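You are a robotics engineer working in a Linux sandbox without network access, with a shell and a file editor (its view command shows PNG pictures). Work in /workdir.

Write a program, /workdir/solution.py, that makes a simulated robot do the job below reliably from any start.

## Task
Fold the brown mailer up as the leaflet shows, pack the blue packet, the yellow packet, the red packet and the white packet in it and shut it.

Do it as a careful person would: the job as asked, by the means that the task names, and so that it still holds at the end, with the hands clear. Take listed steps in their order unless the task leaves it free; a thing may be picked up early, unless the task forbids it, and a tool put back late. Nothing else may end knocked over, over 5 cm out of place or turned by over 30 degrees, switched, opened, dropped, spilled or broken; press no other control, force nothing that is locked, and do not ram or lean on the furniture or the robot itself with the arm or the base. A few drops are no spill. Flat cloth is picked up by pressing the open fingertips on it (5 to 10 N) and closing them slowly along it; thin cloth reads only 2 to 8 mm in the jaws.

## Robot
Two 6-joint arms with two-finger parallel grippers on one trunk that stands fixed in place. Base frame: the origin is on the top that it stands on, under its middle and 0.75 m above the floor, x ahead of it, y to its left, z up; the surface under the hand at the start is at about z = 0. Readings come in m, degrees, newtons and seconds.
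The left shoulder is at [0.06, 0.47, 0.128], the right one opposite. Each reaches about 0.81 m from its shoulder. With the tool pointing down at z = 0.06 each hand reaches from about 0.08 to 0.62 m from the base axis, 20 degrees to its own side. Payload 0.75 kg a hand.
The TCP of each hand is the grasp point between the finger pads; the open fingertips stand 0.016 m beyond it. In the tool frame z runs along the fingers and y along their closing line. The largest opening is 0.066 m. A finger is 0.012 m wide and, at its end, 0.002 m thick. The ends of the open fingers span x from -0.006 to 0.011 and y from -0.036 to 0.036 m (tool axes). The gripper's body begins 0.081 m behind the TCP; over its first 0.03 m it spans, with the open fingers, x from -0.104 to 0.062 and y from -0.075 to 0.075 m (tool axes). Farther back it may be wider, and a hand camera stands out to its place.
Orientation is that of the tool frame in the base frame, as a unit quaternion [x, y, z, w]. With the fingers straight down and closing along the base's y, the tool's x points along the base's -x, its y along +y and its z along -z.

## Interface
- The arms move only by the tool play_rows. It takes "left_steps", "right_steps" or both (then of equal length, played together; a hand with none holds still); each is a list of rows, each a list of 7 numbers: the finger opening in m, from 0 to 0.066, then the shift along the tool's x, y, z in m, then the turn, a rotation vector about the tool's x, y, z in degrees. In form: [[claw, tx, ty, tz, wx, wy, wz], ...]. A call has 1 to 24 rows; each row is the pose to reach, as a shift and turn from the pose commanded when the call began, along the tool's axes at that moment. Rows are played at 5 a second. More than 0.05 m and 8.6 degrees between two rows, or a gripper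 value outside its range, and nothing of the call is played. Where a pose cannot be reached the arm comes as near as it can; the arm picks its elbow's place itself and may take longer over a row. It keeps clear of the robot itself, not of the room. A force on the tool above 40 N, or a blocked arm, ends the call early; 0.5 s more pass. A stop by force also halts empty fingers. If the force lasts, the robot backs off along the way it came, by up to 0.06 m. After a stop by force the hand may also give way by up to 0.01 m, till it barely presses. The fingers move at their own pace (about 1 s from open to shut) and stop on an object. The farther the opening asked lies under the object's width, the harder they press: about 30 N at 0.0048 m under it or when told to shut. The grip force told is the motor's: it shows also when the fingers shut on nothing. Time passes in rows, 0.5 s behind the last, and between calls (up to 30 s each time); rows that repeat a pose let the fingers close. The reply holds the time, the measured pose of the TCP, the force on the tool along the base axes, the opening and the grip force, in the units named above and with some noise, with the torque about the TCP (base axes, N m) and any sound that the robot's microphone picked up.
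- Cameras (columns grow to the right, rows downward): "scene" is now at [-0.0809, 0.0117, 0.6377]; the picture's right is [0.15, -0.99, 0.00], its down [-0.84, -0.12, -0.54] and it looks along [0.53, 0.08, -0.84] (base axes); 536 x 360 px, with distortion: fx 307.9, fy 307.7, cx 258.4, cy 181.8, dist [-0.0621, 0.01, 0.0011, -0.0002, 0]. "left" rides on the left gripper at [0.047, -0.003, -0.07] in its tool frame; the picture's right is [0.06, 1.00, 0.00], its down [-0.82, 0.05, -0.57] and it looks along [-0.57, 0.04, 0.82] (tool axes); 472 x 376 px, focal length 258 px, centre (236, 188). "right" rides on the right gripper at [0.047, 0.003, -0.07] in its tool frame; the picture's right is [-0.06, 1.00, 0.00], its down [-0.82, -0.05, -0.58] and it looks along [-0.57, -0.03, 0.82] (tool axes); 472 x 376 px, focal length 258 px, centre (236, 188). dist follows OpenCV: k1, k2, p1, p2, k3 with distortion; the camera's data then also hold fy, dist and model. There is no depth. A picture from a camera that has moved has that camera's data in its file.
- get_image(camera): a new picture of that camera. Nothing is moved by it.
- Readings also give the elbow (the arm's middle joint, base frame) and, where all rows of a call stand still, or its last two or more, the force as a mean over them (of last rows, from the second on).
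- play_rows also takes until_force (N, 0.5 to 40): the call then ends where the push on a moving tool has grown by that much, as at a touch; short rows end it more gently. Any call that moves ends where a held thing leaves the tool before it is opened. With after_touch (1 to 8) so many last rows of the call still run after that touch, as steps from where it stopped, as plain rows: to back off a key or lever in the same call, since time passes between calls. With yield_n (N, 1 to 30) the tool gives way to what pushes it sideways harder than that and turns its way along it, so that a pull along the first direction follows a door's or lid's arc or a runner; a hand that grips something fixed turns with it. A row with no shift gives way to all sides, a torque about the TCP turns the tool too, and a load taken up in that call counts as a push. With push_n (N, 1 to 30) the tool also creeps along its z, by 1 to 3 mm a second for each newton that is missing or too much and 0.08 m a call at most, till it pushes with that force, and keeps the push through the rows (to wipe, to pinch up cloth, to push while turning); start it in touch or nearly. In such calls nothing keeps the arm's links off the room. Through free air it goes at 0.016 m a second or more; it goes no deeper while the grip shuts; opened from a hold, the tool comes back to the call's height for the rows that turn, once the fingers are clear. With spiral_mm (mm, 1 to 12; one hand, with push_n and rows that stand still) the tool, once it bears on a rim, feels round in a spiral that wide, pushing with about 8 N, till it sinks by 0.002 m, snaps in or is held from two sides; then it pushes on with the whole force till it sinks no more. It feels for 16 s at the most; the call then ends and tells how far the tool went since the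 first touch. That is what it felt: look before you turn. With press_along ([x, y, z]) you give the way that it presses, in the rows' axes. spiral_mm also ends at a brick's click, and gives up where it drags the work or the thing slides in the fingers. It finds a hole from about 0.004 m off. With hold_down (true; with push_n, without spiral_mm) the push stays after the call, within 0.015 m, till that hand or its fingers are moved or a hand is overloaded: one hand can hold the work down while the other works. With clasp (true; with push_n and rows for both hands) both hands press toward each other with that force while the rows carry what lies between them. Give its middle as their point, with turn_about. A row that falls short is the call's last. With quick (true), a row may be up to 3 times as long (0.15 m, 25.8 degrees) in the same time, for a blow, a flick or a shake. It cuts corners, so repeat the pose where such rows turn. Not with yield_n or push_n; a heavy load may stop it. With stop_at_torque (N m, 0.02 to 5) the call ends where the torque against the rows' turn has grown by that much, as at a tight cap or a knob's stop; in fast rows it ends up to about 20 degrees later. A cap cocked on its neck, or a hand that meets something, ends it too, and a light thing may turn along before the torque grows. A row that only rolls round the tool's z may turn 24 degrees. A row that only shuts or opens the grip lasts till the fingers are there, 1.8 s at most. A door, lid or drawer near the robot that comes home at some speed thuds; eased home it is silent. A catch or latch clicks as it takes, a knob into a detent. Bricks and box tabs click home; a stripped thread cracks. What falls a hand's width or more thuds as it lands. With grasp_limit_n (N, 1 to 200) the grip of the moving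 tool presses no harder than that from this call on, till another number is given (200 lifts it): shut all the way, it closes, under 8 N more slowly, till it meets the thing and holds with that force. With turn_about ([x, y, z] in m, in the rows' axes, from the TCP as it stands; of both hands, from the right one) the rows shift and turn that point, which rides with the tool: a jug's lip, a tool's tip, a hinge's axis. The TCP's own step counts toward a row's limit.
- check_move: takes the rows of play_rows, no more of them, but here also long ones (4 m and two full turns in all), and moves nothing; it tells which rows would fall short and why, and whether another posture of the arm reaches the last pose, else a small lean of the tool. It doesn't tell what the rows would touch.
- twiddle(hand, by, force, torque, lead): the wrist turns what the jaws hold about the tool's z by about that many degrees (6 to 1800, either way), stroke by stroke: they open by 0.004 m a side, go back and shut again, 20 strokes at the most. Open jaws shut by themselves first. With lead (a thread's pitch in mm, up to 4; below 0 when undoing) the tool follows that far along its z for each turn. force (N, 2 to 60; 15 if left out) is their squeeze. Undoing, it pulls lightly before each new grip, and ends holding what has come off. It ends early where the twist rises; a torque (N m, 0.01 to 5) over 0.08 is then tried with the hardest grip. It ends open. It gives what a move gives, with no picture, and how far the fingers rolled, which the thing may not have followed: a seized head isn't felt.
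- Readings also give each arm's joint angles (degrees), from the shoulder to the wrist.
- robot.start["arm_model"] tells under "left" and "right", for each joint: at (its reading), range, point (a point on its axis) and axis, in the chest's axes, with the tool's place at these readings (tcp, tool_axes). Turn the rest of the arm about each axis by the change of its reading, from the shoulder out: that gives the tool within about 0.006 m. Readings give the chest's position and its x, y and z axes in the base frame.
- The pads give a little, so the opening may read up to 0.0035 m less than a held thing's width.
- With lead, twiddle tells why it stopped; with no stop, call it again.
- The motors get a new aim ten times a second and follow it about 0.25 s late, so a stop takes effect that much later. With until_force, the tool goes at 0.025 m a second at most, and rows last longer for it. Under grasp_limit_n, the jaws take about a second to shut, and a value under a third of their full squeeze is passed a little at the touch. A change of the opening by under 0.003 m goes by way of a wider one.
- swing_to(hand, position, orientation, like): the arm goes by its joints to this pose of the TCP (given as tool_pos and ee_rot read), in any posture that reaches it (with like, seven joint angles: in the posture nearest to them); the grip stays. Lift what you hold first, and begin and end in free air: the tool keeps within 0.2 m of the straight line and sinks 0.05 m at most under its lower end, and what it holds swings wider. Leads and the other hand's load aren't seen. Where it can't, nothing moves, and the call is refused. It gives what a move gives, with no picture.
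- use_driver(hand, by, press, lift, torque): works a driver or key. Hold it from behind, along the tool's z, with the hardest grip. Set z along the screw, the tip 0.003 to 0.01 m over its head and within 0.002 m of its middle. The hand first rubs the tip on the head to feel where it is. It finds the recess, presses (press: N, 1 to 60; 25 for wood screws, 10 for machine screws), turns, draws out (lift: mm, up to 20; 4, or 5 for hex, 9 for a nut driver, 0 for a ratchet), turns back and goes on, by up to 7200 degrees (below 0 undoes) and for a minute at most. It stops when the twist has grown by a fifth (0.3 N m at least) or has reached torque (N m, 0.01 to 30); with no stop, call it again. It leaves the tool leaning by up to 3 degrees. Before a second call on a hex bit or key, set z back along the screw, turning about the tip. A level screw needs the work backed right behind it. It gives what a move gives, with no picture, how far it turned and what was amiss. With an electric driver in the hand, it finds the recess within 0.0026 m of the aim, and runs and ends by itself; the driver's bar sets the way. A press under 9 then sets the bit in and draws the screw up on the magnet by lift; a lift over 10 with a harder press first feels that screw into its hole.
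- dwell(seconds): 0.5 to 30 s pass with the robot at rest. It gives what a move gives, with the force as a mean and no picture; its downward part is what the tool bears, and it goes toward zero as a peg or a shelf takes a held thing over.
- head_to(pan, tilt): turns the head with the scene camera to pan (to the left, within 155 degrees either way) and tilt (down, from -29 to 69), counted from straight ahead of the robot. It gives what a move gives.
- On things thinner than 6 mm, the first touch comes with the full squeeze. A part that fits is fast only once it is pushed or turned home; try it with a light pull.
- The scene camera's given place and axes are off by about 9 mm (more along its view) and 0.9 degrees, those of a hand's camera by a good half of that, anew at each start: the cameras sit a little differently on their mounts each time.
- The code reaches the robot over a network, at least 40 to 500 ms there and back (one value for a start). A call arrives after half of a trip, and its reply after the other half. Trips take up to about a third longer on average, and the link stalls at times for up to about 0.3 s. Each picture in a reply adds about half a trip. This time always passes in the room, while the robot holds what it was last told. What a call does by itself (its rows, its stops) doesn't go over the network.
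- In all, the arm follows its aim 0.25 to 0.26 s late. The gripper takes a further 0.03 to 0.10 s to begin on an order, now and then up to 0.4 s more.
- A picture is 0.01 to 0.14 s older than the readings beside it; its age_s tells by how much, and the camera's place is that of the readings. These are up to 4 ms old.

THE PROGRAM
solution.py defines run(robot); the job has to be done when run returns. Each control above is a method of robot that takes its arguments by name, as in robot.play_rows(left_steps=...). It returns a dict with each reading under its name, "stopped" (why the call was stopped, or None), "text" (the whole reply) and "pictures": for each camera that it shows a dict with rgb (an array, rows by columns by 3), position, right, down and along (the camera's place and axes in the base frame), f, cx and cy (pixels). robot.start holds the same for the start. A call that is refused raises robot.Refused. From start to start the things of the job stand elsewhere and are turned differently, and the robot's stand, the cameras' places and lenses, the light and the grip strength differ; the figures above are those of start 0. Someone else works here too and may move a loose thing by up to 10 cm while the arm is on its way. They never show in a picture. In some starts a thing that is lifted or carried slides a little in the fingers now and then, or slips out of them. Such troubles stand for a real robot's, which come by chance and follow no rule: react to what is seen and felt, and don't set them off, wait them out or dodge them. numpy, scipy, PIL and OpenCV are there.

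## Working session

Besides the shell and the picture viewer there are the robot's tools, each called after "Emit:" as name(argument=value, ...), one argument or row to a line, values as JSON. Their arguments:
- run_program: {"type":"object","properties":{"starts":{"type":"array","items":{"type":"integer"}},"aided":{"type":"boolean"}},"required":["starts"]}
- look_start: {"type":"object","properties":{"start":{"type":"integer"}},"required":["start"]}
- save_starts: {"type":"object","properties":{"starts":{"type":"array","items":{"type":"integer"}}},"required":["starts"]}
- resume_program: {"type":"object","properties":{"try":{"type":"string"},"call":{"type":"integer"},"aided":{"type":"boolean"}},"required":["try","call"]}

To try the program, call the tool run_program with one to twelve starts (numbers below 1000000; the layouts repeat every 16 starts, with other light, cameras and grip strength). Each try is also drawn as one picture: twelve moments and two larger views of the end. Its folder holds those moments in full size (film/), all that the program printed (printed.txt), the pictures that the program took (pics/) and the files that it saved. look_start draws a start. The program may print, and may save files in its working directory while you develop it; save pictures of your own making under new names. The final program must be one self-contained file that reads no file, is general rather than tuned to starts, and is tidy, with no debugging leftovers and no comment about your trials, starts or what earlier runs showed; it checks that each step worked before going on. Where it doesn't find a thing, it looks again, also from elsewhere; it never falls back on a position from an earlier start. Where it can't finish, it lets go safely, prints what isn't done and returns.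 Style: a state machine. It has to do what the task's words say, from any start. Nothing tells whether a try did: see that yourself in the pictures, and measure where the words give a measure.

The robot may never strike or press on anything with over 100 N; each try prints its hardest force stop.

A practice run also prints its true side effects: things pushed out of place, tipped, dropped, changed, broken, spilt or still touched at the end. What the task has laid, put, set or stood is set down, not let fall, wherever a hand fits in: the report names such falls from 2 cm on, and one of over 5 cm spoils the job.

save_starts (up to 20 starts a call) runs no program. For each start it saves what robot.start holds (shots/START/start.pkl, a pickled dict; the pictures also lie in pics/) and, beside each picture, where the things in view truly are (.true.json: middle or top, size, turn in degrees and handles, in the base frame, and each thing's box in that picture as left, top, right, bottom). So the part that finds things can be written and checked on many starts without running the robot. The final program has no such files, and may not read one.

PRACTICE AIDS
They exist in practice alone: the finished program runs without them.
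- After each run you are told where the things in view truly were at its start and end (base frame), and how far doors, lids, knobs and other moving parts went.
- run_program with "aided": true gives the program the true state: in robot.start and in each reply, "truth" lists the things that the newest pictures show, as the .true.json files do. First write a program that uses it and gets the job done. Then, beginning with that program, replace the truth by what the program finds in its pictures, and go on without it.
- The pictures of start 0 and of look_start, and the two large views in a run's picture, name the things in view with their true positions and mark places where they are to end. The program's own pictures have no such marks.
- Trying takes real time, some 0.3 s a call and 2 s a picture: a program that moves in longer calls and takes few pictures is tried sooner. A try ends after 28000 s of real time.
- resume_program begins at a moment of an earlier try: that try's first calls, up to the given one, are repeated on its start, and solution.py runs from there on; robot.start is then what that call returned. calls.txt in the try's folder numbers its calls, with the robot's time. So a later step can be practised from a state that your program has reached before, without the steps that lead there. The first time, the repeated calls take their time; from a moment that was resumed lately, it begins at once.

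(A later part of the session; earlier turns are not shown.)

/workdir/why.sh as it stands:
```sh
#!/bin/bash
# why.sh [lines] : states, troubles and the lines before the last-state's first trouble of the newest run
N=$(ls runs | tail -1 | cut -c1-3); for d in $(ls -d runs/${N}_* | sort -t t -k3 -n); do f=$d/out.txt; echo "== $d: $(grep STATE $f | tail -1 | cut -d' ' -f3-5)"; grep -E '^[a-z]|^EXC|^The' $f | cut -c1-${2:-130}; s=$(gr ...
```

Emit:
run_program(
  starts=[128,130,131,132,133,134,136,137,139,140,141,143],
  aided=true,
)

```text
start 128: the program ran to its end; ended at 1483 s after 555 calls; force stops 0; side effects: none; picture: runs/091_start128/film.png
truly, at the start (base frame, m): brown mailer middle [0.142, 0.218, 0.002], turned -96.0 degrees; blue packet middle [0.536, 0.188, 0.008], turned -158.0 degrees; brown mailer inside top [0.146, 0.217, 0.003], turned -96.0 degrees; yellow packet middle [0.277, -0.032, 0.008], turned -87.0 degrees; red packet middle [0.482, 0.345, 0.008], turned 49.0 degrees; white packet middle [0.112, -0.126, 0.008], turned -33.0 degrees; brown mailer right lid wing middle [0.325, 0.078, 0.002], turned to 0.0 degrees (shut 90.0, open 0.0); brown mailer right back ear middle [0.225, 0.074, 0.002], turned to 0.0 degrees (shut 90.0, open 0.0); leaflet middle [0.493, -0.117, 0.133], turned -88.0 degrees; brown mailer right inner wall middle [0.121, 0.009, 0.002], turned to 0.0 degrees (shut 90.0, open 0.0); brown mailer right wall top middle [0.124, 0.044, 0.002], turned to 0.0 degrees (shut 90.0, open 0.0); brown mailer right outer wall middle [0.128, 0.078, 0.002], turned to 0.0 degrees (shut 90.0, open 0.0); brown mailer lid middle [0.335, 0.199, 0.002], turned to -0.0 degrees (shut 90.0, open 0.0); brown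 mailer back wall middle [0.239, 0.208, 0.002], turned to -0.0 degrees (shut 90.0, open 0.0); teal dryer arm middle [0.475, 0.548, 0.008], turned -173.0 degrees; brown mailer tuck flap middle [0.427, 0.19, 0.002], turned to -0.0 degrees (shut 90.0, open 0.0)
truly, at the end (base frame, m): white neck cover middle [0.275, -0.26, 0.007], turned -78.0 degrees; wide steel spring middle [0.2, -0.235, 0.01], turned -70.0 degrees; black grip pad middle [0.195, -0.305, 0.004], turned -105.0 degrees; large grey hook middle [0.301, -0.376, 0.005], turned -10.0 degrees; white hanger lever middle [0.094, -0.216, 0.004], turned -85.0 degrees; brown mailer right wall top middle [0.218, -0.013, 0.065], turned to 89.7 degrees (shut 90.0, open 0.0); leaflet middle [0.493, -0.117, 0.133], turned -88.0 degrees; brown mailer left wall top middle [0.232, 0.197, 0.065], turned to 87.9 degrees (shut 90.0, open 0.0); blue hanger jaw middle [0.074, -0.293, 0.012], turned -96.0 degrees; brown mailer right outer wall middle [0.218, -0.017, 0.033], turned to 89.6 degrees (shut 90.0, open 0.0); teal dryer arm middle [0.475, 0.548, 0.008], turned -173.0 degrees; brown mailer right inner wall middle [0.218, -0.009, 0.034], turned to 89.7 degrees (shut 90.0, open 0.0); brown mailer right lid wing middle [0.218, -0.005, 0.039], turned to 90.9 degrees (shut 90.0, open 0.0); brown mailer left outer wall middle [0.232, 0.2, 0.033], turned to 89.6 degrees (shut 90.0, open 0.0); brown mailer left inner wall middle [0.232, 0.193, 0.034], turned to 91.4 degrees (shut 90.0, open 0.0); brown mailer left lid wing middle [0.231, 0.189, 0.039], turned to 89.9 degrees (shut 90.0, open 0.0)
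truly, parts that move: brown mailer right lid wing turns from 90 (shut) to 0 (open) degrees: 0 at the start, 0 to 172 on the way, 90.9 at the end; brown mailer right back ear turns from 90 (shut) to 0 (open) degrees: 0 at the start, -33.5 to 165.5 on the way, 89.6 at the end; brown mailer right inner wall turns from 90 (shut) to 0 (open) degrees: 0 at the start, 0 to 110.5 on the way, 89.7 at the end; brown mailer right wall top turns from 90 (shut) to 0 (open) degrees: 0 at the start, 0 to 91.3 on the way, 89.7 at the end; brown mailer right outer wall turns from 90 (shut) to 0 (open) degrees: 0 at the start, 0 to 90.4 on the way, 89.6 at the end; brown mailer lid turns from 90 (shut) to 0 (open) degrees: -0 at the start, -2.9 to 90.8 on the way, 90.8 at the end; brown mailer back wall turns from 90 (shut) to 0 (open) degrees: -0 at the start, -0.5 to 140.6 on the way, 91.2 at the end; brown mailer tuck flap turns from 90 (shut) to 0 (open) degrees: -0 at the start, -1.7 to 116.9 on the way, 88.7 at the end

start 130: the program ran to its end; ended at 1028 s after 433 calls; force stops 2, the hardest at 46 N; side effects: none; picture: runs/091_start130/film.png
truly, at the start (base frame, m): brown mailer middle [0.096, 0.29, 0.002], turned -88.0 degrees; blue packet middle [0.376, 0.109, 0.008], turned 13.0 degrees; brown mailer inside top [0.1, 0.29, 0.003], turned -88.0 degrees; yellow packet middle [0.233, 0.055, 0.008], turned -90.0 degrees; red packet middle [0.502, 0.428, 0.008], turned 22.0 degrees; white packet middle [0.304, -0.028, 0.008], turned -69.0 degrees; leaflet middle [0.494, -0.56, 0.133], turned -90.0 degrees; large grey hook middle [0.301, -0.376, 0.005], turned -10.0 degrees; white neck cover middle [0.275, -0.26, 0.007], turned -78.0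 degrees; black grip pad middle [0.195, -0.305, 0.004], turned -105.0 degrees; white hanger frame middle [0.157, -0.56, 0.01], turned -90.0 degrees; brown mailer left lid wing middle [0.288, 0.417, 0.002], turned to 0.0 degrees (shut 90.0, open 0.0); brown mailer tuck flap middle [0.383, 0.299, 0.002], turned to -0.0 degrees (shut 90.0, open 0.0); teal dryer arm middle [0.475, 0.548, 0.008], turned -173.0 degrees; wide steel spring middle [0.2, -0.235, 0.01], turned -70.0 degrees; brown mailer lid middle [0.29, 0.296, 0.002], turned to -0.0 degrees (shut 90.0, open 0.0)
truly, at the end (base frame, m): brown mailer middle [0.248, 0.082, 0.002], turned -90.0 degrees; blue packet middle [0.43, 0.48, 0.008], turned -179.0 degrees; brown mailer inside top [0.252, 0.082, 0.003], turned -90.0 degrees; yellow packet middle [0.347, 0.516, 0.008], turned 8.0 degrees; red packet middle [0.502, 0.428, 0.008], turned 22.0 degrees; white packet middle [0.489, 0.343, 0.008], turned -17.0 degrees; white neck cover middle [0.275, -0.26, 0.007], turned -78.0 degrees; wide steel spring middle [0.2, -0.235, 0.01], turned -70.0 degrees; black grip pad middle [0.195, -0.305, 0.004], turned -105.0 degrees; brown mailer right wall top middle [0.249, -0.069, 0.052], turned to 34.3 degrees (shut 90.0, open 0.0); large grey hook middle [0.301, -0.376, 0.005], turned -10.0 degrees; brown mailer right lid wing middle [0.361, -0.038, 0.123], turned to 0.1 degrees (shut 90.0, open 0.0); brown mailer right inner wall middle [0.249, -0.042, 0.069], turned to 71.3 degrees (shut 90.0, open 0.0); brown mailer left lid wing middle [0.359, 0.203, 0.123], turned to 0.6 degrees (shut 90.0, open 0.0); brown mailer left inner wall middle [0.247, 0.291, 0.003], turned to 0.5 degrees (shut 90.0, open 0.0); white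 hanger lever middle [0.094, -0.216, 0.004], turned -85.0 degrees
truly, parts that move: brown mailer left lid wing turns from 90 (shut) to 0 (open) degrees: 0 at the start, 0 to 0.9 on the way, 0.6 at the end; brown mailer tuck flap turns from 90 (shut) to 0 (open) degrees: -0 at the start, -1.4 to 0.5 on the way, -0.6 at the end; brown mailer lid turns from 90 (shut) to 0 (open) degrees: -0 at the start, -0.6 to 0.5 on the way, -0.3 at the end; brown mailer left back ear turns from 90 (shut) to 0 (open) degrees: 0 at the start, 0 to 171.4 on the way, 80.1 at the end; brown mailer back wall turns from 90 (shut) to 0 (open) degrees: -0 at the start, -0.5 to 140.4 on the way, 69.6 at the end; brown mailer left outer wall turns from 90 (shut) to 0 (open) degrees: 0 at the start, 0 to 8.4 on the way, 0.3 at the end; brown mailer right lid wing turns from 90 (shut) to 0 (open) degrees: 0 at the start, 0 to 0.1 on the way, 0.1 at the end; brown mailer right back ear turns from 90 (shut) to 0 (open) degrees: 0 at the start, -33.8 to 162.3 on the way, 78.8 at the end

start 131: the program ran to its end; ended at 1356 s after 532 calls; force stops 0; side effects: none; picture: runs/091_start131/film.png
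truly, at the start (base frame, m): brown mailer middle [0.18, 0.286, 0.002], turned -74.0 degrees; blue packet middle [0.576, 0.231, 0.008], turned 8.0 degrees; brown mailer inside top [0.184, 0.287, 0.003], turned -74.0 degrees; yellow packet middle [0.363, 0.071, 0.008], turned 23.0 degrees; red packet middle [0.555, 0.342, 0.008], turned -81.0 degrees; white packet middle [0.375, -0.059, 0.008], turned -82.0 degrees; leaflet middle [0.494, -0.56, 0.133], turned -90.0 degrees; large grey hook middle [0.301, -0.376, 0.005], turned -10.0 degrees; brown mailer left lid wing middle [0.337, 0.454, 0.002], turned to 0.0 degrees (shut 90.0, open 0.0); brown mailer left back ear middle [0.237, 0.442, 0.002], turned to 0.0 degrees (shut 90.0, open 0.0); teal dryer arm middle [0.475, 0.548, 0.008], turned -173.0 degrees; brown mailer lid middle [0.368, 0.338, 0.002], turned to -0.0 degrees (shut 90.0, open 0.0); white neck cover middle [0.275, -0.26, 0.007], turned -78.0 degrees; brown mailer tuck flap middle [0.457, 0.363, 0.002], turned to -0.0 degrees (shut 90.0, open 0.0); brown mailer back wall middle [0.275, 0.312, 0.002], turned to -0.0 degrees (shut 90.0, open 0.0); black grip pad middle [0.195, -0.305, 0.004], turned -105.0 degrees
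truly, at the end (base frame, m): white neck cover middle [0.275, -0.26, 0.007], turned -78.0 degrees; wide steel spring middle [0.2, -0.235, 0.01], turned -70.0 degrees; black grip pad middle [0.195, -0.305, 0.004], turned -105.0 degrees; large grey hook middle [0.301, -0.376, 0.005], turned -10.0 degrees; white hanger lever middle [0.094, -0.216, 0.004], turned -85.0 degrees; brown mailer right wall top middle [0.233, -0.015, 0.065], turned to 90.1 degrees (shut 90.0, open 0.0); brown mailer left wall top middle [0.241, 0.195, 0.065], turned to 88.5 degrees (shut 90.0, open 0.0); blue hanger jaw middle [0.074, -0.293, 0.012], turned -96.0 degrees; brown mailer right outer wall middle [0.233, -0.019, 0.033], turned to 89.6 degrees (shut 90.0, open 0.0); teal dryer arm middle [0.475, 0.548, 0.008], turned -173.0 degrees; brown mailer right inner wall middle [0.233, -0.012, 0.034], turned to 89.3 degrees (shut 90.0, open 0.0); brown mailer right lid wing middle [0.233, -0.007, 0.039], turned to 90.3 degrees (shut 90.0, open 0.0); brown mailer left outer wall middle [0.241, 0.198, 0.033], turned to 89.6 degrees (shut 90.0, open 0.0); brown mailer left inner wall middle [0.241, 0.191, 0.034], turned to 90.8 degrees (shut 90.0, open 0.0); brown mailer left lid wing middle [0.24, 0.187, 0.039], turned to 89.5 degrees (shut 90.0, open 0.0); leaflet middle [0.521, -0.064, 0.133], turned -92.0 degrees
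truly, parts that move: brown mailer left lid wing turns from 90 (shut) to 0 (open) degrees: 0 at the start, 0 to 172 on the way, 89.5 at the end; brown mailer left back ear turns from 90 (shut) to 0 (open) degrees: 0 at the start, -1.2 to 169.1 on the way, 89.6 at the end; brown mailer lid turns from 90 (shut) to 0 (open) degrees: -0 at the start, -2.5 to 90.8 on the way, 90.8 at the end; brown mailer tuck flap turns from 90 (shut) to 0 (open) degrees: -0 at the start, -2.1 to 117.1 on the way, 88.7 at the end; brown mailer back wall turns from 90 (shut) to 0 (open) degrees: -0 at the start, -0.6 to 140.2 on the way, 91.2 at the end; brown mailer left outer wall turns from 90 (shut) to 0 (open) degrees: 0 at the start, 0 to 90.4 on the way, 89.6 at the end; brown mailer left inner wall turns from 90 (shut) to 0 (open) degrees: 0 at the start, 0 to 109.6 on the way, 90.8 at the end; brown mailer right back ear turns from 90 (shut) to 0 (open) degrees: 0 at the start, -34.1 to 167.3 on the way, 89.6 at the end

start 132: the program ran to its end; ended at 1555 s after 541 calls; force stops 1, the hardest at 40 N; side effects: none; picture: runs/091_start132/film.png
truly, at the start (base frame, m): brown mailer middle [0.233, 0.37, 0.002], turned -91.0 degrees; blue packet middle [0.597, 0.291, 0.008], turned -121.0 degrees; brown mailer inside top [0.237, 0.37, 0.003], turned -91.0 degrees; yellow packet middle [0.302, 0.02, 0.008], turned -47.0 degrees; red packet middle [0.363, 0.104, 0.008], turned 11.0 degrees; white packet middle [0.157, 0.046, 0.008], turned -5.0 degrees; leaflet middle [0.494, -0.51, 0.133], turned -90.0 degrees; large grey hook middle [0.301, -0.326, 0.005], turned -10.0 degrees; brown mailer back wall middle [0.331, 0.368, 0.002], turned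 to -0.0 degrees (shut 90.0, open 0.0); brown mailer left back ear middle [0.333, 0.503, 0.002], turned to 0.0 degrees (shut 90.0, open 0.0); brown mailer left outer wall middle [0.237, 0.51, 0.002], turned to 0.0 degrees (shut 90.0, open 0.0); brown mailer left wall top middle [0.238, 0.545, 0.002], turned to 0.0 degrees (shut 90.0, open 0.0); brown mailer left inner wall middle [0.238, 0.58, 0.002], turned to 0.0 degrees (shut 90.0, open 0.0); brown mailer left lid wing middle [0.432, 0.486, 0.002], turned to 0.0 degrees (shut 90.0, open 0.0); brown mailer lid middle [0.428, 0.366, 0.002], turned to 0.0 degrees (shut 90.0, open 0.0); brown mailer front wall middle [0.136, 0.373, 0.002], turned to 0.0 degrees (shut 90.0, open 0.0)
truly, at the end (base frame, m): white neck cover middle [0.275, -0.21, 0.007], turned -78.0 degrees; wide steel spring middle [0.2, -0.185, 0.01], turned -70.0 degrees; large grey hook middle [0.301, -0.326, 0.005], turned -10.0 degrees; black grip pad middle [0.195, -0.255, 0.004], turned -105.0 degrees; brown mailer right wall top middle [0.236, -0.024, 0.064], turned to 91.0 degrees (shut 90.0, open 0.0); blue hanger jaw middle [0.074, -0.243, 0.012], turned -96.0 degrees; white hanger lever middle [0.094, -0.166, 0.004], turned -85.0 degrees; brown mailer left wall top middle [0.252, 0.186, 0.065], turned to 89.3 degrees (shut 90.0, open 0.0); brown mailer right outer wall middle [0.236, -0.027, 0.033], turned to 89.6 degrees (shut 90.0, open 0.0); brown mailer right inner wall middle [0.236, -0.02, 0.033], turned to 88.3 degrees (shut 90.0, open 0.0); brown mailer left outer wall middle [0.253, 0.189, 0.033], turned to 89.6 degrees (shut 90.0, open 0.0); brown mailer left inner wall middle [0.252, 0.182, 0.034], turned to 90.0 degrees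 (shut 90.0, open 0.0); brown mailer left lid wing middle [0.251, 0.177, 0.039], turned to 91.8 degrees (shut 90.0, open 0.0); teal dryer arm middle [0.475, 0.598, 0.008], turned -173.0 degrees; grey end stop middle [0.02, -0.34, 0.007], turned -100.0 degrees; leaflet middle [0.541, -0.046, 0.133], turned -91.0 degrees
truly, parts that move: brown mailer back wall turns from 90 (shut) to 0 (open) degrees: -0 at the start, -0.5 to 140.1 on the way, 91.2 at the end; brown mailer left back ear turns from 90 (shut) to 0 (open) degrees: 0 at the start, -1.2 to 171 on the way, 89.6 at the end; brown mailer left outer wall turns from 90 (shut) to 0 (open) degrees: 0 at the start, 0 to 90.4 on the way, 89.6 at the end; brown mailer left wall top turns from 90 (shut) to 0 (open) degrees: 0 at the start, 0 to 92.4 on the way, 89.3 at the end; brown mailer left inner wall turns from 90 (shut) to 0 (open) degrees: 0 at the start, 0 to 109.5 on the way, 90 at the end; brown mailer left lid wing turns from 90 (shut) to 0 (open) degrees: 0 at the start, 0 to 172 on the way, 91.8 at the end; brown mailer lid turns from 90 (shut) to 0 (open) degrees: 0 at the start, -2.4 to 90.8 on the way, 90.8 at the end; brown mailer front wall turns from 90 (shut) to 0 (open) degrees: 0 at the start, 0 to 144.7 on the way, 84.9 at the end

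start 133: the program ran to its end; ended at 1384 s after 531 calls; force stops 0; side effects: none; picture: runs/091_start133/film.png
truly, at the start (base frame, m): brown mailer middle [0.136, 0.254, 0.002], turned -104.0 degrees; blue packet middle [0.362, 0.079, 0.01], turned 127.0 degrees; brown mailer inside top [0.14, 0.253, 0.003], turned -104.0 degrees; yellow packet middle [0.226, -0.07, 0.008], turned -86.0 degrees; red packet middle [0.554, 0.227, 0.008], turned -3.0 degrees; white packet middle [0.342, -0.06, 0.008], turned 111.0 degrees; leaflet middle [0.494, -0.56, 0.133], turned -90.0 degrees; large grey hook middle [0.301, -0.376, 0.005], turned -10.0 degrees; brown mailer left lid wing middle [0.355, 0.325, 0.002], turned to 0.0 degrees (shut 90.0, open 0.0); brown mailer left back ear middle [0.262, 0.362, 0.002], turned to 0.0 degrees (shut 90.0, open 0.0); white neck cover middle [0.275, -0.26, 0.007], turned -78.0 degrees; brown mailer left wall top middle [0.178, 0.424, 0.002], turned to 0.0 degrees (shut 90.0, open 0.0); brown mailer lid middle [0.325, 0.208, 0.002], turned to -0.0 degrees (shut 90.0, open 0.0); teal dryer arm middle [0.475, 0.548, 0.008], turned -173.0 degrees; brown mailer left inner wall middle [0.186, 0.457, 0.002], turned to 0.0 degrees (shut 90.0, open 0.0); brown mailer left outer wall middle [0.169, 0.39, 0.002], turned to -0.0 degrees (shut 90.0, open 0.0)
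truly, at the end (base frame, m): white neck cover middle [0.275, -0.26, 0.007], turned -78.0 degrees; wide steel spring middle [0.2, -0.235, 0.01], turned -70.0 degrees; black grip pad middle [0.195, -0.305, 0.004], turned -105.0 degrees; large grey hook middle [0.301, -0.376, 0.005], turned -10.0 degrees; white hanger lever middle [0.094, -0.216, 0.004], turned -85.0 degrees; brown mailer right wall top middle [0.234, -0.018, 0.064], turned to 91.6 degrees (shut 90.0, open 0.0); brown mailer left wall top middle [0.25, 0.191, 0.065], turned to 89.5 degrees (shut 90.0, open 0.0); blue hanger jaw middle [0.074, -0.293, 0.012], turned -96.0 degrees; brown mailer right outer wall middle [0.234, -0.022, 0.033], turned to 89.6 degrees (shut 90.0, open 0.0); teal dryer arm middle [0.475, 0.548, 0.008], turned -173.0 degrees; brown mailer left outer wall middle [0.25, 0.195, 0.033], turned to 89.6 degrees (shut 90.0, open 0.0); brown mailer right inner wall middle [0.234, -0.015, 0.033], turned to 87.7 degrees (shut 90.0, open 0.0); brown mailer right lid wing middle [0.234, -0.01, 0.039], turned to 90.6 degrees (shut 90.0, open 0.0); brown mailer left inner wall middle [0.25, 0.187, 0.034], turned to 89.9 degrees (shut 90.0, open 0.0); brown mailer left lid wing middle [0.249, 0.183, 0.039], turned to 89.9 degrees (shut 90.0, open 0.0); leaflet middle [0.541, -0.101, 0.133], turned -92.0 degrees
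truly, parts that move: brown mailer left lid wing turns from 90 (shut) to 0 (open) degrees: 0 at the start, 0 to 172 on the way, 89.9 at the end; brown mailer left back ear turns from 90 (shut) to 0 (open) degrees: 0 at the start, -1.2 to 169.1 on the way, 89.6 at the end; brown mailer left wall top turns from 90 (shut) to 0 (open) degrees: 0 at the start, 0 to 92.6 on the way, 89.5 at the end; brown mailer lid turns from 90 (shut) to 0 (open) degrees: -0 at the start, -2.3 to 90.8 on the way, 90.8 at the end; brown mailer left inner wall turns from 90 (shut) to 0 (open) degrees: 0 at the start, 0 to 110 on the way, 89.9 at the end; brown mailer left outer wall turns from 90 (shut) to 0 (open) degrees: -0 at the start, -0 to 90.4 on the way, 89.6 at the end; brown mailer back wall turns from 90 (shut) to 0 (open) degrees: -0 at the start, -0.6 to 140 on the way, 91.2 at the end; brown mailer tuck flap turns from 90 (shut) to 0 (open) degrees: 0 at the start, -1.6 to 117.3 on the way, 88.7 at the end

start 134: the program ran to its end; ended at 1303 s after 526 calls; force stops 0; side effects: none; picture: runs/091_start134/film.png
truly, at the start (base frame, m): brown mailer middle [0.096, 0.266, 0.002], turned -92.0 degrees; blue packet middle [0.499, 0.289, 0.008], turned 32.0 degrees; brown mailer inside top [0.1, 0.266, 0.003], turned -92.0 degrees; yellow packet middle [0.257, 0.033, 0.008], turned -13.0 degrees; red packet middle [0.455, 0.384, 0.008], turned -107.0 degrees; white packet middle [0.227, -0.085, 0.008], turned -3.0 degrees; brown mailer right lid wing middle [0.287, 0.138, 0.002], turned to 0.0 degrees (shut 90.0, open 0.0); leaflet middle [0.496, -0.043, 0.133], turned -87.0 degrees; brown mailer right back ear middle [0.187, 0.128,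 0.002], turned to 0.0 degrees (shut 90.0, open 0.0); brown mailer right inner wall middle [0.087, 0.057, 0.002], turned to 0.0 degrees (shut 90.0, open 0.0); brown mailer right wall top middle [0.088, 0.092, 0.002], turned to 0.0 degrees (shut 90.0, open 0.0); brown mailer right outer wall middle [0.09, 0.127, 0.002], turned to 0.0 degrees (shut 90.0, open 0.0); wide steel spring middle [0.2, -0.235, 0.01], turned -70.0 degrees; brown mailer lid middle [0.29, 0.258, 0.002], turned to -0.0 degrees (shut 90.0, open 0.0); brown mailer left lid wing middle [0.297, 0.379, 0.002], turned to 0.0 degrees (shut 90.0, open 0.0); white neck cover middle [0.275, -0.26, 0.007], turned -78.0 degrees
truly, at the end (base frame, m): white neck cover middle [0.275, -0.26, 0.007], turned -78.0 degrees; wide steel spring middle [0.2, -0.235, 0.01], turned -70.0 degrees; black grip pad middle [0.195, -0.305, 0.004], turned -105.0 degrees; large grey hook middle [0.301, -0.376, 0.005], turned -10.0 degrees; brown mailer right wall top middle [0.22, -0.028, 0.065], turned to 90.1 degrees (shut 90.0, open 0.0); white hanger lever middle [0.094, -0.216, 0.004], turned -85.0 degrees; blue hanger jaw middle [0.074, -0.293, 0.012], turned -96.0 degrees; brown mailer left wall top middle [0.232, 0.182, 0.065], turned to 89.0 degrees (shut 90.0, open 0.0); brown mailer right outer wall middle [0.219, -0.031, 0.033], turned to 89.6 degrees (shut 90.0, open 0.0); brown mailer right inner wall middle [0.22, -0.024, 0.033], turned to 89.2 degrees (shut 90.0, open 0.0); brown mailer right lid wing middle [0.22, -0.02, 0.039], turned to 90.1 degrees (shut 90.0, open 0.0); teal dryer arm middle [0.475, 0.548, 0.008], turned -173.0 degrees; brown mailer left outer wall middle [0.232, 0.185, 0.033], turned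 to 89.6 degrees (shut 90.0, open 0.0); brown mailer left inner wall middle [0.231, 0.178, 0.034], turned to 90.4 degrees (shut 90.0, open 0.0); brown mailer left lid wing middle [0.231, 0.174, 0.039], turned to 89.4 degrees (shut 90.0, open 0.0); leaflet middle [0.5, -0.043, 0.133], turned -88.0 degrees
truly, parts that move: brown mailer right lid wing turns from 90 (shut) to 0 (open) degrees: 0 at the start, -2.9 to 172 on the way, 90.1 at the end; brown mailer right back ear turns from 90 (shut) to 0 (open) degrees: 0 at the start, -32.9 to 163.3 on the way, 89.6 at the end; brown mailer right inner wall turns from 90 (shut) to 0 (open) degrees: 0 at the start, 0 to 109.9 on the way, 89.2 at the end; brown mailer right wall top turns from 90 (shut) to 0 (open) degrees: 0 at the start, 0 to 90.6 on the way, 90.1 at the end; brown mailer right outer wall turns from 90 (shut) to 0 (open) degrees: 0 at the start, 0 to 90.4 on the way, 89.6 at the end; brown mailer lid turns from 90 (shut) to 0 (open) degrees: -0 at the start, -2.8 to 90.8 on the way, 90.8 at the end; brown mailer left lid wing turns from 90 (shut) to 0 (open) degrees: 0 at the start, 0 to 172 on the way, 89.4 at the end; brown mailer left back ear turns from 90 (shut) to 0 (open) degrees: 0 at the start, -1.1 to 168.8 on the way, 89.6 at the end

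start 136: the program ran to its end; ended at 1436 s after 563 calls; force stops 0; side effects: none; picture: runs/091_start136/film.png
truly, at the start (base frame, m): brown mailer middle [0.185, 0.199, 0.002], turned 97.0 degrees; blue packet middle [0.505, 0.399, 0.008], turned -85.0 degrees; brown mailer inside top [0.181, 0.198, 0.003], turned 97.0 degrees; yellow packet middle [0.167, -0.12, 0.008], turned 136.0 degrees; red packet middle [0.362, 0.032, 0.008], turned 59.0 degrees; white packet middle [0.31, -0.111, 0.008], turned 47.0 degrees; brown mailer left front ear middle [0.298, 0.077, 0.002], turned to -0.0 degrees (shut 90.0, open 0.0); brown mailer left inner wall middle [0.211, -0.009, 0.002], turned to 0.0 degrees (shut 90.0, open 0.0); brown mailer left wall top middle [0.207, 0.025, 0.002], turned to 0.0 degrees (shut 90.0, open 0.0); brown mailer left outer wall middle [0.203, 0.06, 0.002], turned to 0.0 degrees (shut 90.0, open 0.0); leaflet middle [0.518, -0.096, 0.133], turned -88.0 degrees; brown mailer left back ear middle [0.106, 0.053, 0.002], turned to 0.0 degrees (shut 90.0, open 0.0); brown mailer front wall middle [0.282, 0.211, 0.002], turned to 0.0 degrees (shut 90.0, open 0.0); wide steel spring middle [0.2, -0.235, 0.01], turned -70.0 degrees; brown mailer right front ear middle [0.264, 0.345, 0.002], turned to -0.0 degrees (shut 90.0, open 0.0); white neck cover middle [0.275, -0.26, 0.007], turned -78.0 degrees
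truly, at the end (base frame, m): white neck cover middle [0.275, -0.26, 0.007], turned -78.0 degrees; wide steel spring middle [0.2, -0.235, 0.01], turned -70.0 degrees; black grip pad middle [0.195, -0.305, 0.004], turned -105.0 degrees; large grey hook middle [0.301, -0.376, 0.005], turned -10.0 degrees; brown mailer right wall top middle [0.225, -0.024, 0.065], turned to 89.5 degrees (shut 90.0, open 0.0); white hanger lever middle [0.094, -0.216, 0.004], turned -85.0 degrees; blue hanger jaw middle [0.074, -0.293, 0.012], turned -96.0 degrees; brown mailer left wall top middle [0.239, 0.186, 0.065], turned to 87.7 degrees (shut 90.0, open 0.0); brown mailer right outer wall middle [0.225, -0.027, 0.033], turned to 89.6 degrees (shut 90.0, open 0.0); brown mailer right inner wall middle [0.225, -0.02, 0.034], turned to 89.8 degrees (shut 90.0, open 0.0); brown mailer right lid wing middle [0.225, -0.015, 0.039], turned to 90.9 degrees (shut 90.0, open 0.0); teal dryer arm middle [0.475, 0.548, 0.008], turned -173.0 degrees; brown mailer left outer wall middle [0.239, 0.189, 0.033], turned to 89.6 degrees (shut 90.0, open 0.0); brown mailer left inner wall middle [0.239, 0.182, 0.034], turned to 91.6 degrees (shut 90.0, open 0.0); brown mailer left lid wing middle [0.238, 0.178, 0.039], turned to 90.3 degrees (shut 90.0, open 0.0); leaflet middle [0.518, -0.096, 0.133], turned -88.0 degrees
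truly, parts that move: brown mailer left front ear turns from 90 (shut) to 0 (open) degrees: -0 at the start, -17.8 to 172 on the way, 89.5 at the end; brown mailer left inner wall turns from 90 (shut) to 0 (open) degrees: 0 at the start, 0 to 109.8 on the way, 91.6 at the end; brown mailer left wall top turns from 90 (shut) to 0 (open) degrees: 0 at the start, 0 to 90.5 on the way, 87.7 at the end; brown mailer left outer wall turns from 90 (shut) to 0 (open) degrees: 0 at the start, 0 to 90.6 on the way, 89.6 at the end; brown mailer left back ear turns from 90 (shut) to 0 (open) degrees: 0 at the start, -1.2 to 170.8 on the way, 89.6 at the end; brown mailer front wall turns from 90 (shut) to 0 (open) degrees: 0 at the start, 0 to 143.5 on the way, 84.7 at the end; brown mailer right front ear turns from 90 (shut) to 0 (open) degrees: -0 at the start, -36.6 to 171.4 on the way, 89.5 at the end; brown mailer right inner wall turns from 90 (shut) to 0 (open) degrees: 0 at the start, 0 to 110.2 on the way, 89.8 at the end

start 137: the program ran to its end; ended at 1341 s after 549 calls; force stops 0; side effects: none; picture: runs/091_start137/film.png
truly, at the start (base frame, m): brown mailer middle [0.066, 0.284, 0.002], turned -93.0 degrees; blue packet middle [0.497, 0.398, 0.008], turned 20.0 degrees; brown mailer inside top [0.07, 0.284, 0.003], turned -93.0 degrees; yellow packet middle [0.121, -0.051, 0.008], turned 117.0 degrees; red packet middle [0.456, 0.298, 0.008], turned -72.0 degrees; white packet middle [0.365, 0.043, 0.008], turned -46.0 degrees; leaflet middle [0.494, -0.56, 0.133], turned -90.0 degrees; large grey hook middle [0.301, -0.376, 0.005], turned -10.0 degrees; brown mailer left lid wing middle [0.269, 0.393, 0.002], turned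 to 0.0 degrees (shut 90.0, open 0.0); teal dryer arm middle [0.475, 0.548, 0.008], turned -173.0 degrees; brown mailer left back ear middle [0.17, 0.413, 0.002], turned to 0.0 degrees (shut 90.0, open 0.0); brown mailer tuck flap middle [0.352, 0.267, 0.002], turned to -0.0 degrees (shut 90.0, open 0.0); white neck cover middle [0.275, -0.26, 0.007], turned -78.0 degrees; brown mailer lid middle [0.26, 0.273, 0.002], turned to -0.0 degrees (shut 90.0, open 0.0); black grip pad middle [0.195, -0.305, 0.004], turned -105.0 degrees; white hanger frame middle [0.157, -0.56, 0.01], turned -90.0 degrees
truly, at the end (base frame, m): white neck cover middle [0.275, -0.26, 0.007], turned -78.0 degrees; wide steel spring middle [0.2, -0.235, 0.01], turned -70.0 degrees; black grip pad middle [0.195, -0.305, 0.004], turned -105.0 degrees; large grey hook middle [0.301, -0.376, 0.005], turned -10.0 degrees; white hanger lever middle [0.094, -0.216, 0.004], turned -85.0 degrees; brown mailer right wall top middle [0.231, -0.021, 0.065], turned to 89.9 degrees (shut 90.0, open 0.0); blue hanger jaw middle [0.074, -0.293, 0.012], turned -96.0 degrees; brown mailer left wall top middle [0.243, 0.189, 0.065], turned to 88.4 degrees (shut 90.0, open 0.0); brown mailer right outer wall middle [0.23, -0.024, 0.033], turned to 89.6 degrees (shut 90.0, open 0.0); teal dryer arm middle [0.475, 0.548, 0.008], turned -173.0 degrees; brown mailer right inner wall middle [0.231, -0.017, 0.034], turned to 89.5 degrees (shut 90.0, open 0.0); brown mailer right lid wing middle [0.23, -0.012, 0.039], turned to 90.1 degrees (shut 90.0, open 0.0); brown mailer left outer wall middle [0.243, 0.193, 0.033], turned to 89.6 degrees (shut 90.0, open 0.0); brown mailer right front ear middle [0.191, -0.018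, 0.034], turned to 89.6 degrees (shut 90.0, open 0.0); brown mailer left inner wall middle [0.243, 0.186, 0.034], turned to 90.9 degrees (shut 90.0, open 0.0); brown mailer left lid wing middle [0.242, 0.181, 0.039], turned to 89.8 degrees (shut 90.0, open 0.0)
truly, parts that move: brown mailer left lid wing turns from 90 (shut) to 0 (open) degrees: 0 at the start, 0 to 172 on the way, 89.8 at the end; brown mailer left back ear turns from 90 (shut) to 0 (open) degrees: 0 at the start, -1.2 to 168 on the way, 89.6 at the end; brown mailer tuck flap turns from 90 (shut) to 0 (open) degrees: -0 at the start, -2.1 to 117.6 on the way, 88.7 at the end; brown mailer lid turns from 90 (shut) to 0 (open) degrees: -0 at the start, -2.7 to 90.8 on the way, 90.8 at the end; brown mailer back wall turns from 90 (shut) to 0 (open) degrees: -0 at the start, -0.6 to 140.6 on the way, 91.2 at the end; brown mailer right lid wing turns from 90 (shut) to 0 (open) degrees: 0 at the start, 0 to 172 on the way, 90.1 at the end; brown mailer right back ear turns from 90 (shut) to 0 (open) degrees: 0 at the start, -33.6 to 166.5 on the way, 89.6 at the end; brown mailer right outer wall turns from 90 (shut) to 0 (open) degrees: 0 at the start, 0 to 90.4 on the way, 89.6 at the end

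start 139: the program ran to its end; ended at 1444 s after 536 calls; force stops 0; side effects: none; picture: runs/091_start139/film.png
truly, at the start (base frame, m): brown mailer middle [0.165, 0.229, 0.002], turned -85.0 degrees; blue packet middle [0.563, 0.28, 0.008], turned 70.0 degrees; brown mailer inside top [0.169, 0.229, 0.003], turned -85.0 degrees; yellow packet middle [0.333, -0.043, 0.008], turned -66.0 degrees; red packet middle [0.482, 0.286, 0.011], turned -107.0 degrees; white packet middle [0.323, 0.052, 0.008], turned 69.0 degrees; leaflet middle [0.494, -0.56, 0.133], turned -90.0 degrees; large grey hook middle [0.301, -0.376, 0.005], turned -10.0 degrees; brown mailer left lid wing middle [0.351, 0.365, 0.002], turned to 0.0 degrees (shut 90.0, open 0.0); brown mailer left back ear middle [0.251, 0.371, 0.002], turned to 0.0 degrees (shut 90.0, open 0.0); brown mailer lid middle [0.359, 0.244, 0.002], turned to -0.0 degrees (shut 90.0, open 0.0); brown mailer back wall middle [0.263, 0.236, 0.002], turned to -0.0 degrees (shut 90.0, open 0.0); white neck cover middle [0.275, -0.26, 0.007], turned -78.0 degrees; brown mailer tuck flap middle [0.451, 0.252, 0.002], turned to -0.0 degrees (shut 90.0, open 0.0); brown mailer left outer wall middle [0.154, 0.368, 0.002], turned to 0.0 degrees (shut 90.0, open 0.0); black grip pad middle [0.195, -0.305, 0.004], turned -105.0 degrees
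truly, at the end (base frame, m): white neck cover middle [0.275, -0.26, 0.007], turned -78.0 degrees; wide steel spring middle [0.2, -0.235, 0.01], turned -70.0 degrees; black grip pad middle [0.195, -0.305, 0.004], turned -105.0 degrees; large grey hook middle [0.301, -0.376, 0.005], turned -10.0 degrees; white hanger lever middle [0.094, -0.216, 0.004], turned -85.0 degrees; brown mailer right wall top middle [0.226, -0.021, 0.065], turned to 90.8 degrees (shut 90.0, open 0.0); blue hanger jaw middle [0.074, -0.293, 0.012], turned -96.0 degrees; brown mailer left wall top middle [0.239, 0.189, 0.065], turned to 90.3 degrees (shut 90.0, open 0.0); brown mailer right outer wall middle [0.226, -0.025, 0.033], turned to 89.6 degrees (shut 90.0, open 0.0); brown mailer right inner wall middle [0.227, -0.017, 0.033], turned to 88.6 degrees (shut 90.0, open 0.0); teal dryer arm middle [0.475, 0.548, 0.008], turned -173.0 degrees; brown mailer right front ear middle [0.187, -0.019, 0.034], turned to 89.5 degrees (shut 90.0, open 0.0); brown mailer left outer wall middle [0.239, 0.192, 0.033], turned to 89.6 degrees (shut 90.0, open 0.0); brown mailer left inner wall middle [0.239, 0.185, 0.033], turned to 89.1 degrees (shut 90.0, open 0.0); brown mailer left lid wing middle [0.238, 0.18, 0.039], turned to 90.7 degrees (shut 90.0, open 0.0); leaflet middle [0.527, -0.111, 0.133], turned -92.0 degrees
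truly, parts that move: brown mailer left lid wing turns from 90 (shut) to 0 (open) degrees: 0 at the start, 0 to 172 on the way, 90.7 at the end; brown mailer left back ear turns from 90 (shut) to 0 (open) degrees: 0 at the start, -1.2 to 169 on the way, 89.6 at the end; brown mailer lid turns from 90 (shut) to 0 (open) degrees: -0 at the start, -2.3 to 90.8 on the way, 90.8 at the end; brown mailer back wall turns from 90 (shut) to 0 (open) degrees: -0 at the start, -0.6 to 140.6 on the way, 91.2 at the end; brown mailer tuck flap turns from 90 (shut) to 0 (open) degrees: -0 at the start, -1.9 to 115.9 on the way, 88.7 at the end; brown mailer left outer wall turns from 90 (shut) to 0 (open) degrees: 0 at the start, 0 to 90.4 on the way, 89.6 at the end; brown mailer left wall top turns from 90 (shut) to 0 (open) degrees: 0 at the start, 0 to 93.5 on the way, 90.3 at the end; brown mailer left inner wall turns from 90 (shut) to 0 (open) degrees: 0 at the start, 0 to 109.2 on the way, 89.1 at the end

start 140: the program ran to its end; ended at 1377 s after 570 calls; force stops 0; side effects: none; picture: runs/091_start140/film.png
truly, at the start (base frame, m): brown mailer middle [0.095, 0.289, 0.002], turned -89.0 degrees; blue packet middle [0.264, -0.009, 0.008], turned 107.0 degrees; brown mailer inside top [0.099, 0.289, 0.003], turned -89.0 degrees; yellow packet middle [0.076, -0.089, 0.008], turned 78.0 degrees; red packet middle [0.592, 0.239, 0.008], turned 103.0 degrees; white packet middle [0.323, 0.087, 0.008], turned 14.0 degrees; leaflet middle [0.494, -0.56, 0.133], turned -90.0 degrees; large grey hook middle [0.301, -0.376, 0.005], turned -10.0 degrees; brown mailer tuck flap middle [0.382, 0.297, 0.002], turned to -0.0 degrees (shut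 90.0, open 0.0); brown mailer left lid wing middle [0.288, 0.415, 0.002], turned to 0.0 degrees (shut 90.0, open 0.0); brown mailer lid middle [0.29, 0.294, 0.002], turned to -0.0 degrees (shut 90.0, open 0.0); brown mailer back wall middle [0.193, 0.292, 0.002], turned to -0.0 degrees (shut 90.0, open 0.0); white neck cover middle [0.275, -0.26, 0.007], turned -78.0 degrees; brown mailer left back ear middle [0.188, 0.427, 0.002], turned to 0.0 degrees (shut 90.0, open 0.0); brown mailer right lid wing middle [0.294, 0.174, 0.002], turned to 0.0 degrees (shut 90.0, open 0.0); black grip pad middle [0.195, -0.305, 0.004], turned -105.0 degrees
truly, at the end (base frame, m): white neck cover middle [0.275, -0.26, 0.007], turned -78.0 degrees; wide steel spring middle [0.2, -0.235, 0.01], turned -70.0 degrees; black grip pad middle [0.195, -0.305, 0.004], turned -105.0 degrees; large grey hook middle [0.301, -0.376, 0.005], turned -10.0 degrees; brown mailer right wall top middle [0.238, -0.019, 0.065], turned to 89.4 degrees (shut 90.0, open 0.0); white hanger lever middle [0.094, -0.216, 0.004], turned -85.0 degrees; brown mailer left wall top middle [0.246, 0.192, 0.065], turned to 88.3 degrees (shut 90.0, open 0.0); blue hanger jaw middle [0.074, -0.293, 0.012], turned -96.0 degrees; brown mailer right outer wall middle [0.238, -0.022, 0.033], turned to 89.6 degrees (shut 90.0, open 0.0); teal dryer arm middle [0.475, 0.548, 0.008], turned -173.0 degrees; brown mailer right inner wall middle [0.238, -0.015, 0.034], turned to 89.9 degrees (shut 90.0, open 0.0); brown mailer left outer wall middle [0.247, 0.195, 0.033], turned to 89.6 degrees (shut 90.0, open 0.0); brown mailer left inner wall middle [0.246, 0.188, 0.034], turned to 91.0 degrees (shut 90.0, open 0.0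); brown mailer left lid wing middle [0.246, 0.184, 0.039], turned to 89.9 degrees (shut 90.0, open 0.0); leaflet middle [0.533, -0.094, 0.133], turned -87.0 degrees; grey end stop middle [0.02, -0.39, 0.007], turned -100.0 degrees
truly, parts that move: brown mailer tuck flap turns from 90 (shut) to 0 (open) degrees: -0 at the start, -2.8 to 116.7 on the way, 88.7 at the end; brown mailer left lid wing turns from 90 (shut) to 0 (open) degrees: 0 at the start, 0 to 172 on the way, 89.9 at the end; brown mailer lid turns from 90 (shut) to 0 (open) degrees: -0 at the start, -3 to 90.8 on the way, 90.8 at the end; brown mailer back wall turns from 90 (shut) to 0 (open) degrees: -0 at the start, -0.6 to 139.9 on the way, 91.2 at the end; brown mailer left back ear turns from 90 (shut) to 0 (open) degrees: 0 at the start, -1.2 to 170 on the way, 89.6 at the end; brown mailer right lid wing turns from 90 (shut) to 0 (open) degrees: 0 at the start, 0 to 172 on the way, 90.4 at the end; brown mailer left outer wall turns from 90 (shut) to 0 (open) degrees: 0 at the start, 0 to 90.5 on the way, 89.6 at the end; brown mailer right back ear turns from 90 (shut) to 0 (open) degrees: 0 at the start, -33.3 to 166 on the way, 89.6 at the end

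start 141: the program ran to its end; ended at 1360 s after 542 calls; force stops 0; side effects: none; picture: runs/091_start141/film.png
truly, at the start (base frame, m): brown mailer middle [0.215, 0.248, 0.002], turned -67.0 degrees; blue packet middle [0.568, 0.38, 0.008], turned -21.0 degrees; brown mailer inside top [0.218, 0.25, 0.003], turned -67.0 degrees; yellow packet middle [0.104, -0.054, 0.008], turned -47.0 degrees; red packet middle [0.304, -0.067, 0.008], turned 98.0 degrees; white packet middle [0.545, 0.187, 0.008], turned 44.0 degrees; leaflet middle [0.494, -0.56, 0.133], turned -90.0 degrees; large grey hook middle [0.301, -0.376, 0.005], turned -10.0 degrees; white neck cover middle [0.275, -0.26, 0.007], turned -78.0 degrees; brown mailer left back ear middle [0.25, 0.41, 0.002], turned to 0.0 degrees (shut 90.0, open 0.0); black grip pad middle [0.195, -0.305, 0.004], turned -105.0 degrees; brown mailer left lid wing middle [0.347, 0.437, 0.002], turned to 0.0 degrees (shut 90.0, open 0.0); white hanger frame middle [0.157, -0.56, 0.01], turned -90.0 degrees; brown mailer back wall middle [0.305, 0.287, 0.002], turned to -0.0 degrees (shut 90.0, open 0.0); brown mailer left outer wall middle [0.159, 0.377, 0.002], turned to 0.0 degrees (shut 90.0, open 0.0); brown mailer left wall top middle [0.145, 0.409, 0.002], turned to 0.0 degrees (shut 90.0, open 0.0)
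truly, at the end (base frame, m): white neck cover middle [0.275, -0.26, 0.007], turned -78.0 degrees; wide steel spring middle [0.2, -0.235, 0.01], turned -70.0 degrees; black grip pad middle [0.195, -0.305, 0.004], turned -105.0 degrees; large grey hook middle [0.301, -0.376, 0.005], turned -10.0 degrees; white hanger lever middle [0.094, -0.216, 0.004], turned -85.0 degrees; brown mailer right wall top middle [0.231, -0.02, 0.065], turned to 90.1 degrees (shut 90.0, open 0.0); blue hanger jaw middle [0.074, -0.293, 0.012], turned -96.0 degrees; brown mailer left wall top middle [0.245, 0.19, 0.065], turned to 88.3 degrees (shut 90.0, open 0.0); brown mailer right outer wall middle [0.23, -0.024, 0.033], turned to 89.6 degrees (shut 90.0, open 0.0); brown mailer right inner wall middle [0.231, -0.017, 0.034], turned to 89.3 degrees (shut 90.0, open 0.0); brown mailer right lid wing middle [0.231, -0.012, 0.039], turned to 90.1 degrees (shut 90.0, open 0.0); teal dryer arm middle [0.475, 0.548, 0.008], turned -173.0 degrees; brown mailer left outer wall middle [0.245, 0.193, 0.033], turned to 89.6 degrees (shut 90.0, open 0.0); brown mailer left inner wall middle [0.244, 0.186, 0.034], turned to 91.0 degrees (shut 90.0, open 0.0); brown mailer left lid wing middle [0.243, 0.181, 0.039], turned to 90.6 degrees (shut 90.0, open 0.0); leaflet middle [0.522, -0.085, 0.133], turned -90.0 degrees
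truly, parts that move: brown mailer left back ear turns from 90 (shut) to 0 (open) degrees: 0 at the start, -1.1 to 166.9 on the way, 89.6 at the end; brown mailer left lid wing turns from 90 (shut) to 0 (open) degrees: 0 at the start, 0 to 172 on the way, 90.6 at the end; brown mailer back wall turns from 90 (shut) to 0 (open) degrees: -0 at the start, -0.5 to 140.3 on the way, 91.2 at the end; brown mailer left outer wall turns from 90 (shut) to 0 (open) degrees: 0 at the start, 0 to 90.4 on the way, 89.6 at the end; brown mailer left wall top turns from 90 (shut) to 0 (open) degrees: 0 at the start, 0 to 91.2 on the way, 88.3 at the end; brown mailer lid turns from 90 (shut) to 0 (open) degrees: 0 at the start, -2.3 to 90.8 on the way, 90.8 at the end; brown mailer left inner wall turns from 90 (shut) to 0 (open) degrees: 0 at the start, 0 to 109.9 on the way, 91 at the end; brown mailer tuck flap turns from 90 (shut) to 0 (open) degrees: -0 at the start, -1.6 to 116.6 on the way, 88.7 at the end

start 143: the program ran to its end; ended at 1256 s after 509 calls; force stops 0; side effects: none; picture: runs/091_start143/film.png
truly, at the start (base frame, m): brown mailer middle [0.113, 0.271, 0.002], turned -114.0 degrees; blue packet middle [0.507, 0.444, 0.008], turned 68.0 degrees; brown mailer inside top [0.117, 0.269, 0.003], turned -114.0 degrees; yellow packet middle [0.285, -0.062, 0.008], turned 77.0 degrees; red packet middle [0.463, 0.311, 0.008], turned 150.0 degrees; white packet middle [0.357, 0.074, 0.011], turned -104.0 degrees; leaflet middle [0.494, -0.51, 0.133], turned -90.0 degrees; large grey hook middle [0.301, -0.326, 0.005], turned -10.0 degrees; small grey hook middle [0.28, -0.658, 0.006], turned 10.0 degrees; brown mailer left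 back ear middle [0.257, 0.354, 0.002], turned to 0.0 degrees (shut 90.0, open 0.0); white hanger frame middle [0.157, -0.51, 0.01], turned -90.0 degrees; brown mailer left wall top middle [0.186, 0.43, 0.002], turned to 0.0 degrees (shut 90.0, open 0.0); brown mailer left inner wall middle [0.2, 0.462, 0.002], turned to 0.0 degrees (shut 90.0, open 0.0); brown mailer left outer wall middle [0.171, 0.399, 0.002], turned to 0.0 degrees (shut 90.0, open 0.0); brown mailer left lid wing middle [0.342, 0.3, 0.002], turned to 0.0 degrees (shut 90.0, open 0.0); white neck cover middle [0.275, -0.21, 0.007], turned -78.0 degrees
truly, at the end (base frame, m): white neck cover middle [0.275, -0.21, 0.007], turned -78.0 degrees; wide steel spring middle [0.2, -0.185, 0.01], turned -70.0 degrees; black grip pad middle [0.195, -0.255, 0.004], turned -105.0 degrees; large grey hook middle [0.301, -0.326, 0.005], turned -10.0 degrees; brown mailer right wall top middle [0.235, -0.022, 0.065], turned to 89.9 degrees (shut 90.0, open 0.0); blue hanger jaw middle [0.074, -0.243, 0.012], turned -96.0 degrees; white hanger lever middle [0.094, -0.166, 0.004], turned -85.0 degrees; brown mailer left wall top middle [0.242, 0.189, 0.065], turned to 88.4 degrees (shut 90.0, open 0.0); brown mailer right outer wall middle [0.234, -0.025, 0.033], turned to 89.6 degrees (shut 90.0, open 0.0); brown mailer right inner wall middle [0.235, -0.018, 0.034], turned to 89.5 degrees (shut 90.0, open 0.0); brown mailer right lid wing middle [0.234, -0.013, 0.039], turned to 89.9 degrees (shut 90.0, open 0.0); brown mailer left outer wall middle [0.242, 0.192, 0.033], turned to 89.6 degrees (shut 90.0, open 0.0); brown mailer left inner wall middle [0.241, 0.185, 0.034], turned to 91.0 degrees (shut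 90.0, open 0.0); brown mailer left lid wing middle [0.241, 0.18, 0.039], turned to 90.0 degrees (shut 90.0, open 0.0); teal dryer arm middle [0.475, 0.598, 0.008], turned -173.0 degrees; grey end stop middle [0.02, -0.34, 0.007], turned -100.0 degrees
truly, parts that move: brown mailer left back ear turns from 90 (shut) to 0 (open) degrees: 0 at the start, -1.2 to 171.6 on the way, 89.6 at the end; brown mailer left wall top turns from 90 (shut) to 0 (open) degrees: 0 at the start, 0 to 91.3 on the way, 88.4 at the end; brown mailer left inner wall turns from 90 (shut) to 0 (open) degrees: 0 at the start, 0 to 110.3 on the way, 91 at the end; brown mailer left outer wall turns from 90 (shut) to 0 (open) degrees: 0 at the start, 0 to 90.4 on the way, 89.6 at the end; brown mailer left lid wing turns from 90 (shut) to 0 (open) degrees: 0 at the start, 0 to 172 on the way, 90 at the end; brown mailer back wall turns from 90 (shut) to 0 (open) degrees: -0 at the start, -0.6 to 140.3 on the way, 91.2 at the end; brown mailer lid turns from 90 (shut) to 0 (open) degrees: -0 at the start, -2.4 to 90.8 on the way, 90.8 at the end; brown mailer tuck flap turns from 90 (shut) to 0 (open) degrees: -0 at the start, -1.5 to 116.6 on the way, 88.7 at the end
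```

```bash
cd /workdir; ./why.sh 0; grep -H ^END runs/091*/out.txt | cut -c15-170
```

```text
== runs/091_start128: shut_lid call 531
spread blank: the yellow packet was not gripped
The mailer is folded, packed and shut.
== runs/091_start130: roll_right_wall4 call 402
spread blank: the yellow packet was not gripped
raise back wall: stopped in row 6 (left hand): the force on the tool passed its limit at 46 N (the readings are from after the sto
roll right wall: the tabs did not click into the floor
roll right wall: stopped in row 12 (right hand): the force on the tool passed its limit at 40 N (the readings are from after the s
roll right wall: the tabs did not click into the floor
roll right wall: the tabs did not click into the floor
== runs/091_start131: shut_lid call 508
The mailer is folded, packed and shut.
== runs/091_start132: shut_lid call 517
spread blank: stopped in row 9 (left hand): the force on the tool passed its limit at 40 N (the readings are from after the stop);
The mailer is folded, packed and shut.
== runs/091_start133: shut_lid call 507
The mailer is folded, packed and shut.
== runs/091_start134: shut_lid call 502
The mailer is folded, packed and shut.
== runs/091_start136: shut_lid call 536
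The mailer is folded, packed and shut.
== runs/091_start137: shut_lid call 525
raise back wall: the right hand missed the ear
The mailer is folded, packed and shut.
== runs/091_start139: shut_lid call 512
pack: the blue packet was not gripped
The mailer is folded, packed and shut.
== runs/091_start140: shut_lid call 546
The mailer is folded, packed and shut.
== runs/091_start141: shut_lid call 518
The mailer is folded, packed and shut.
== runs/091_start143: shut_lid call 485
The mailer is folded, packed and shut.
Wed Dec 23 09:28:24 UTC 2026
128/out.txt:END M225,92,2/-94/0 bw=91 lwt=88 rbe=90 rwt=90 b 42,32,-180 y -35,31,1 r 38,-19,1 w -38,-22,1
130/out.txt:END M248,82,2/-90/0 riw=71 rwt=34 b -398,182,-89 y -434,99,98 r -345,254,112 w -260,241,72
131/out.txt:END M237,90,2/-92/0 bw=91 lwt=88 rbe=90 row=90 rwt=90 b 43,33,0 y -36,32,0 r -40,-21,0 w 39,-19,0
132/out.txt:END M244,81,2/-94/0 bw=91 lwt=89 rbe=90 row=90 rwt=91 b 41,31,-1 y -36,32,0 r -39,-21,-180 w 42,-20,0
133/out.txt:END M242,86,2/-94/0 bw=91 lwt=90 rbe=90 row=90 rwt=92 b 43,33,179 y -37,32,0 r -36,-19,-1 w 38,-18,-1
134/out.txt:END M226,77,2/-93/0 bw=91 lwt=89 rbe=90 row=90 rwt=90 b 37,31,179 y -32,32,179 r -41,-21,179 w 42,-20,179
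136/out.txt:END M232,81,2/-94/0 bw=91 lwt=88 rbe=90 row=90 rwt=90 b 42,34,-179 y -31,30,1 r 43,-21,1 w -34,-22,1
137/out.txt:END M237,84,2/-93/0 bw=91 lwt=88 rbe=90 row=90 rwt=90 b 43,31,0 y -33,30,0 r -39,-21,0 w 40,-20,0
139/out.txt:END M233,84,2/-93/0 bw=91 lwt=90 rbe=90 row=90 rwt=91 b 42,30,0 y -35,30,0 r -38,-22,180 w 43,-21,180
140/out.txt:END M242,87,2/-92/0 bw=91 lwt=88 rbe=90 row=90 rwt=89 b 43,33,180 y -35,32,0 r 41,-20,178 w -37,-20,-1
141/out.txt:END M238,85,2/-94/0 bw=91 lwt=88 rbe=90 row=90 rwt=90 b 42,32,0 y -36,29,-179 r 41,-21,-179 w -37,-23,2
143/out.txt:END M238,83,2/-92/0 bw=91 lwt=88 rbe=90 row=90 rwt=90 b 41,34,0 y -36,33,-179 r 40,-17,180 w -38,-19,0
```

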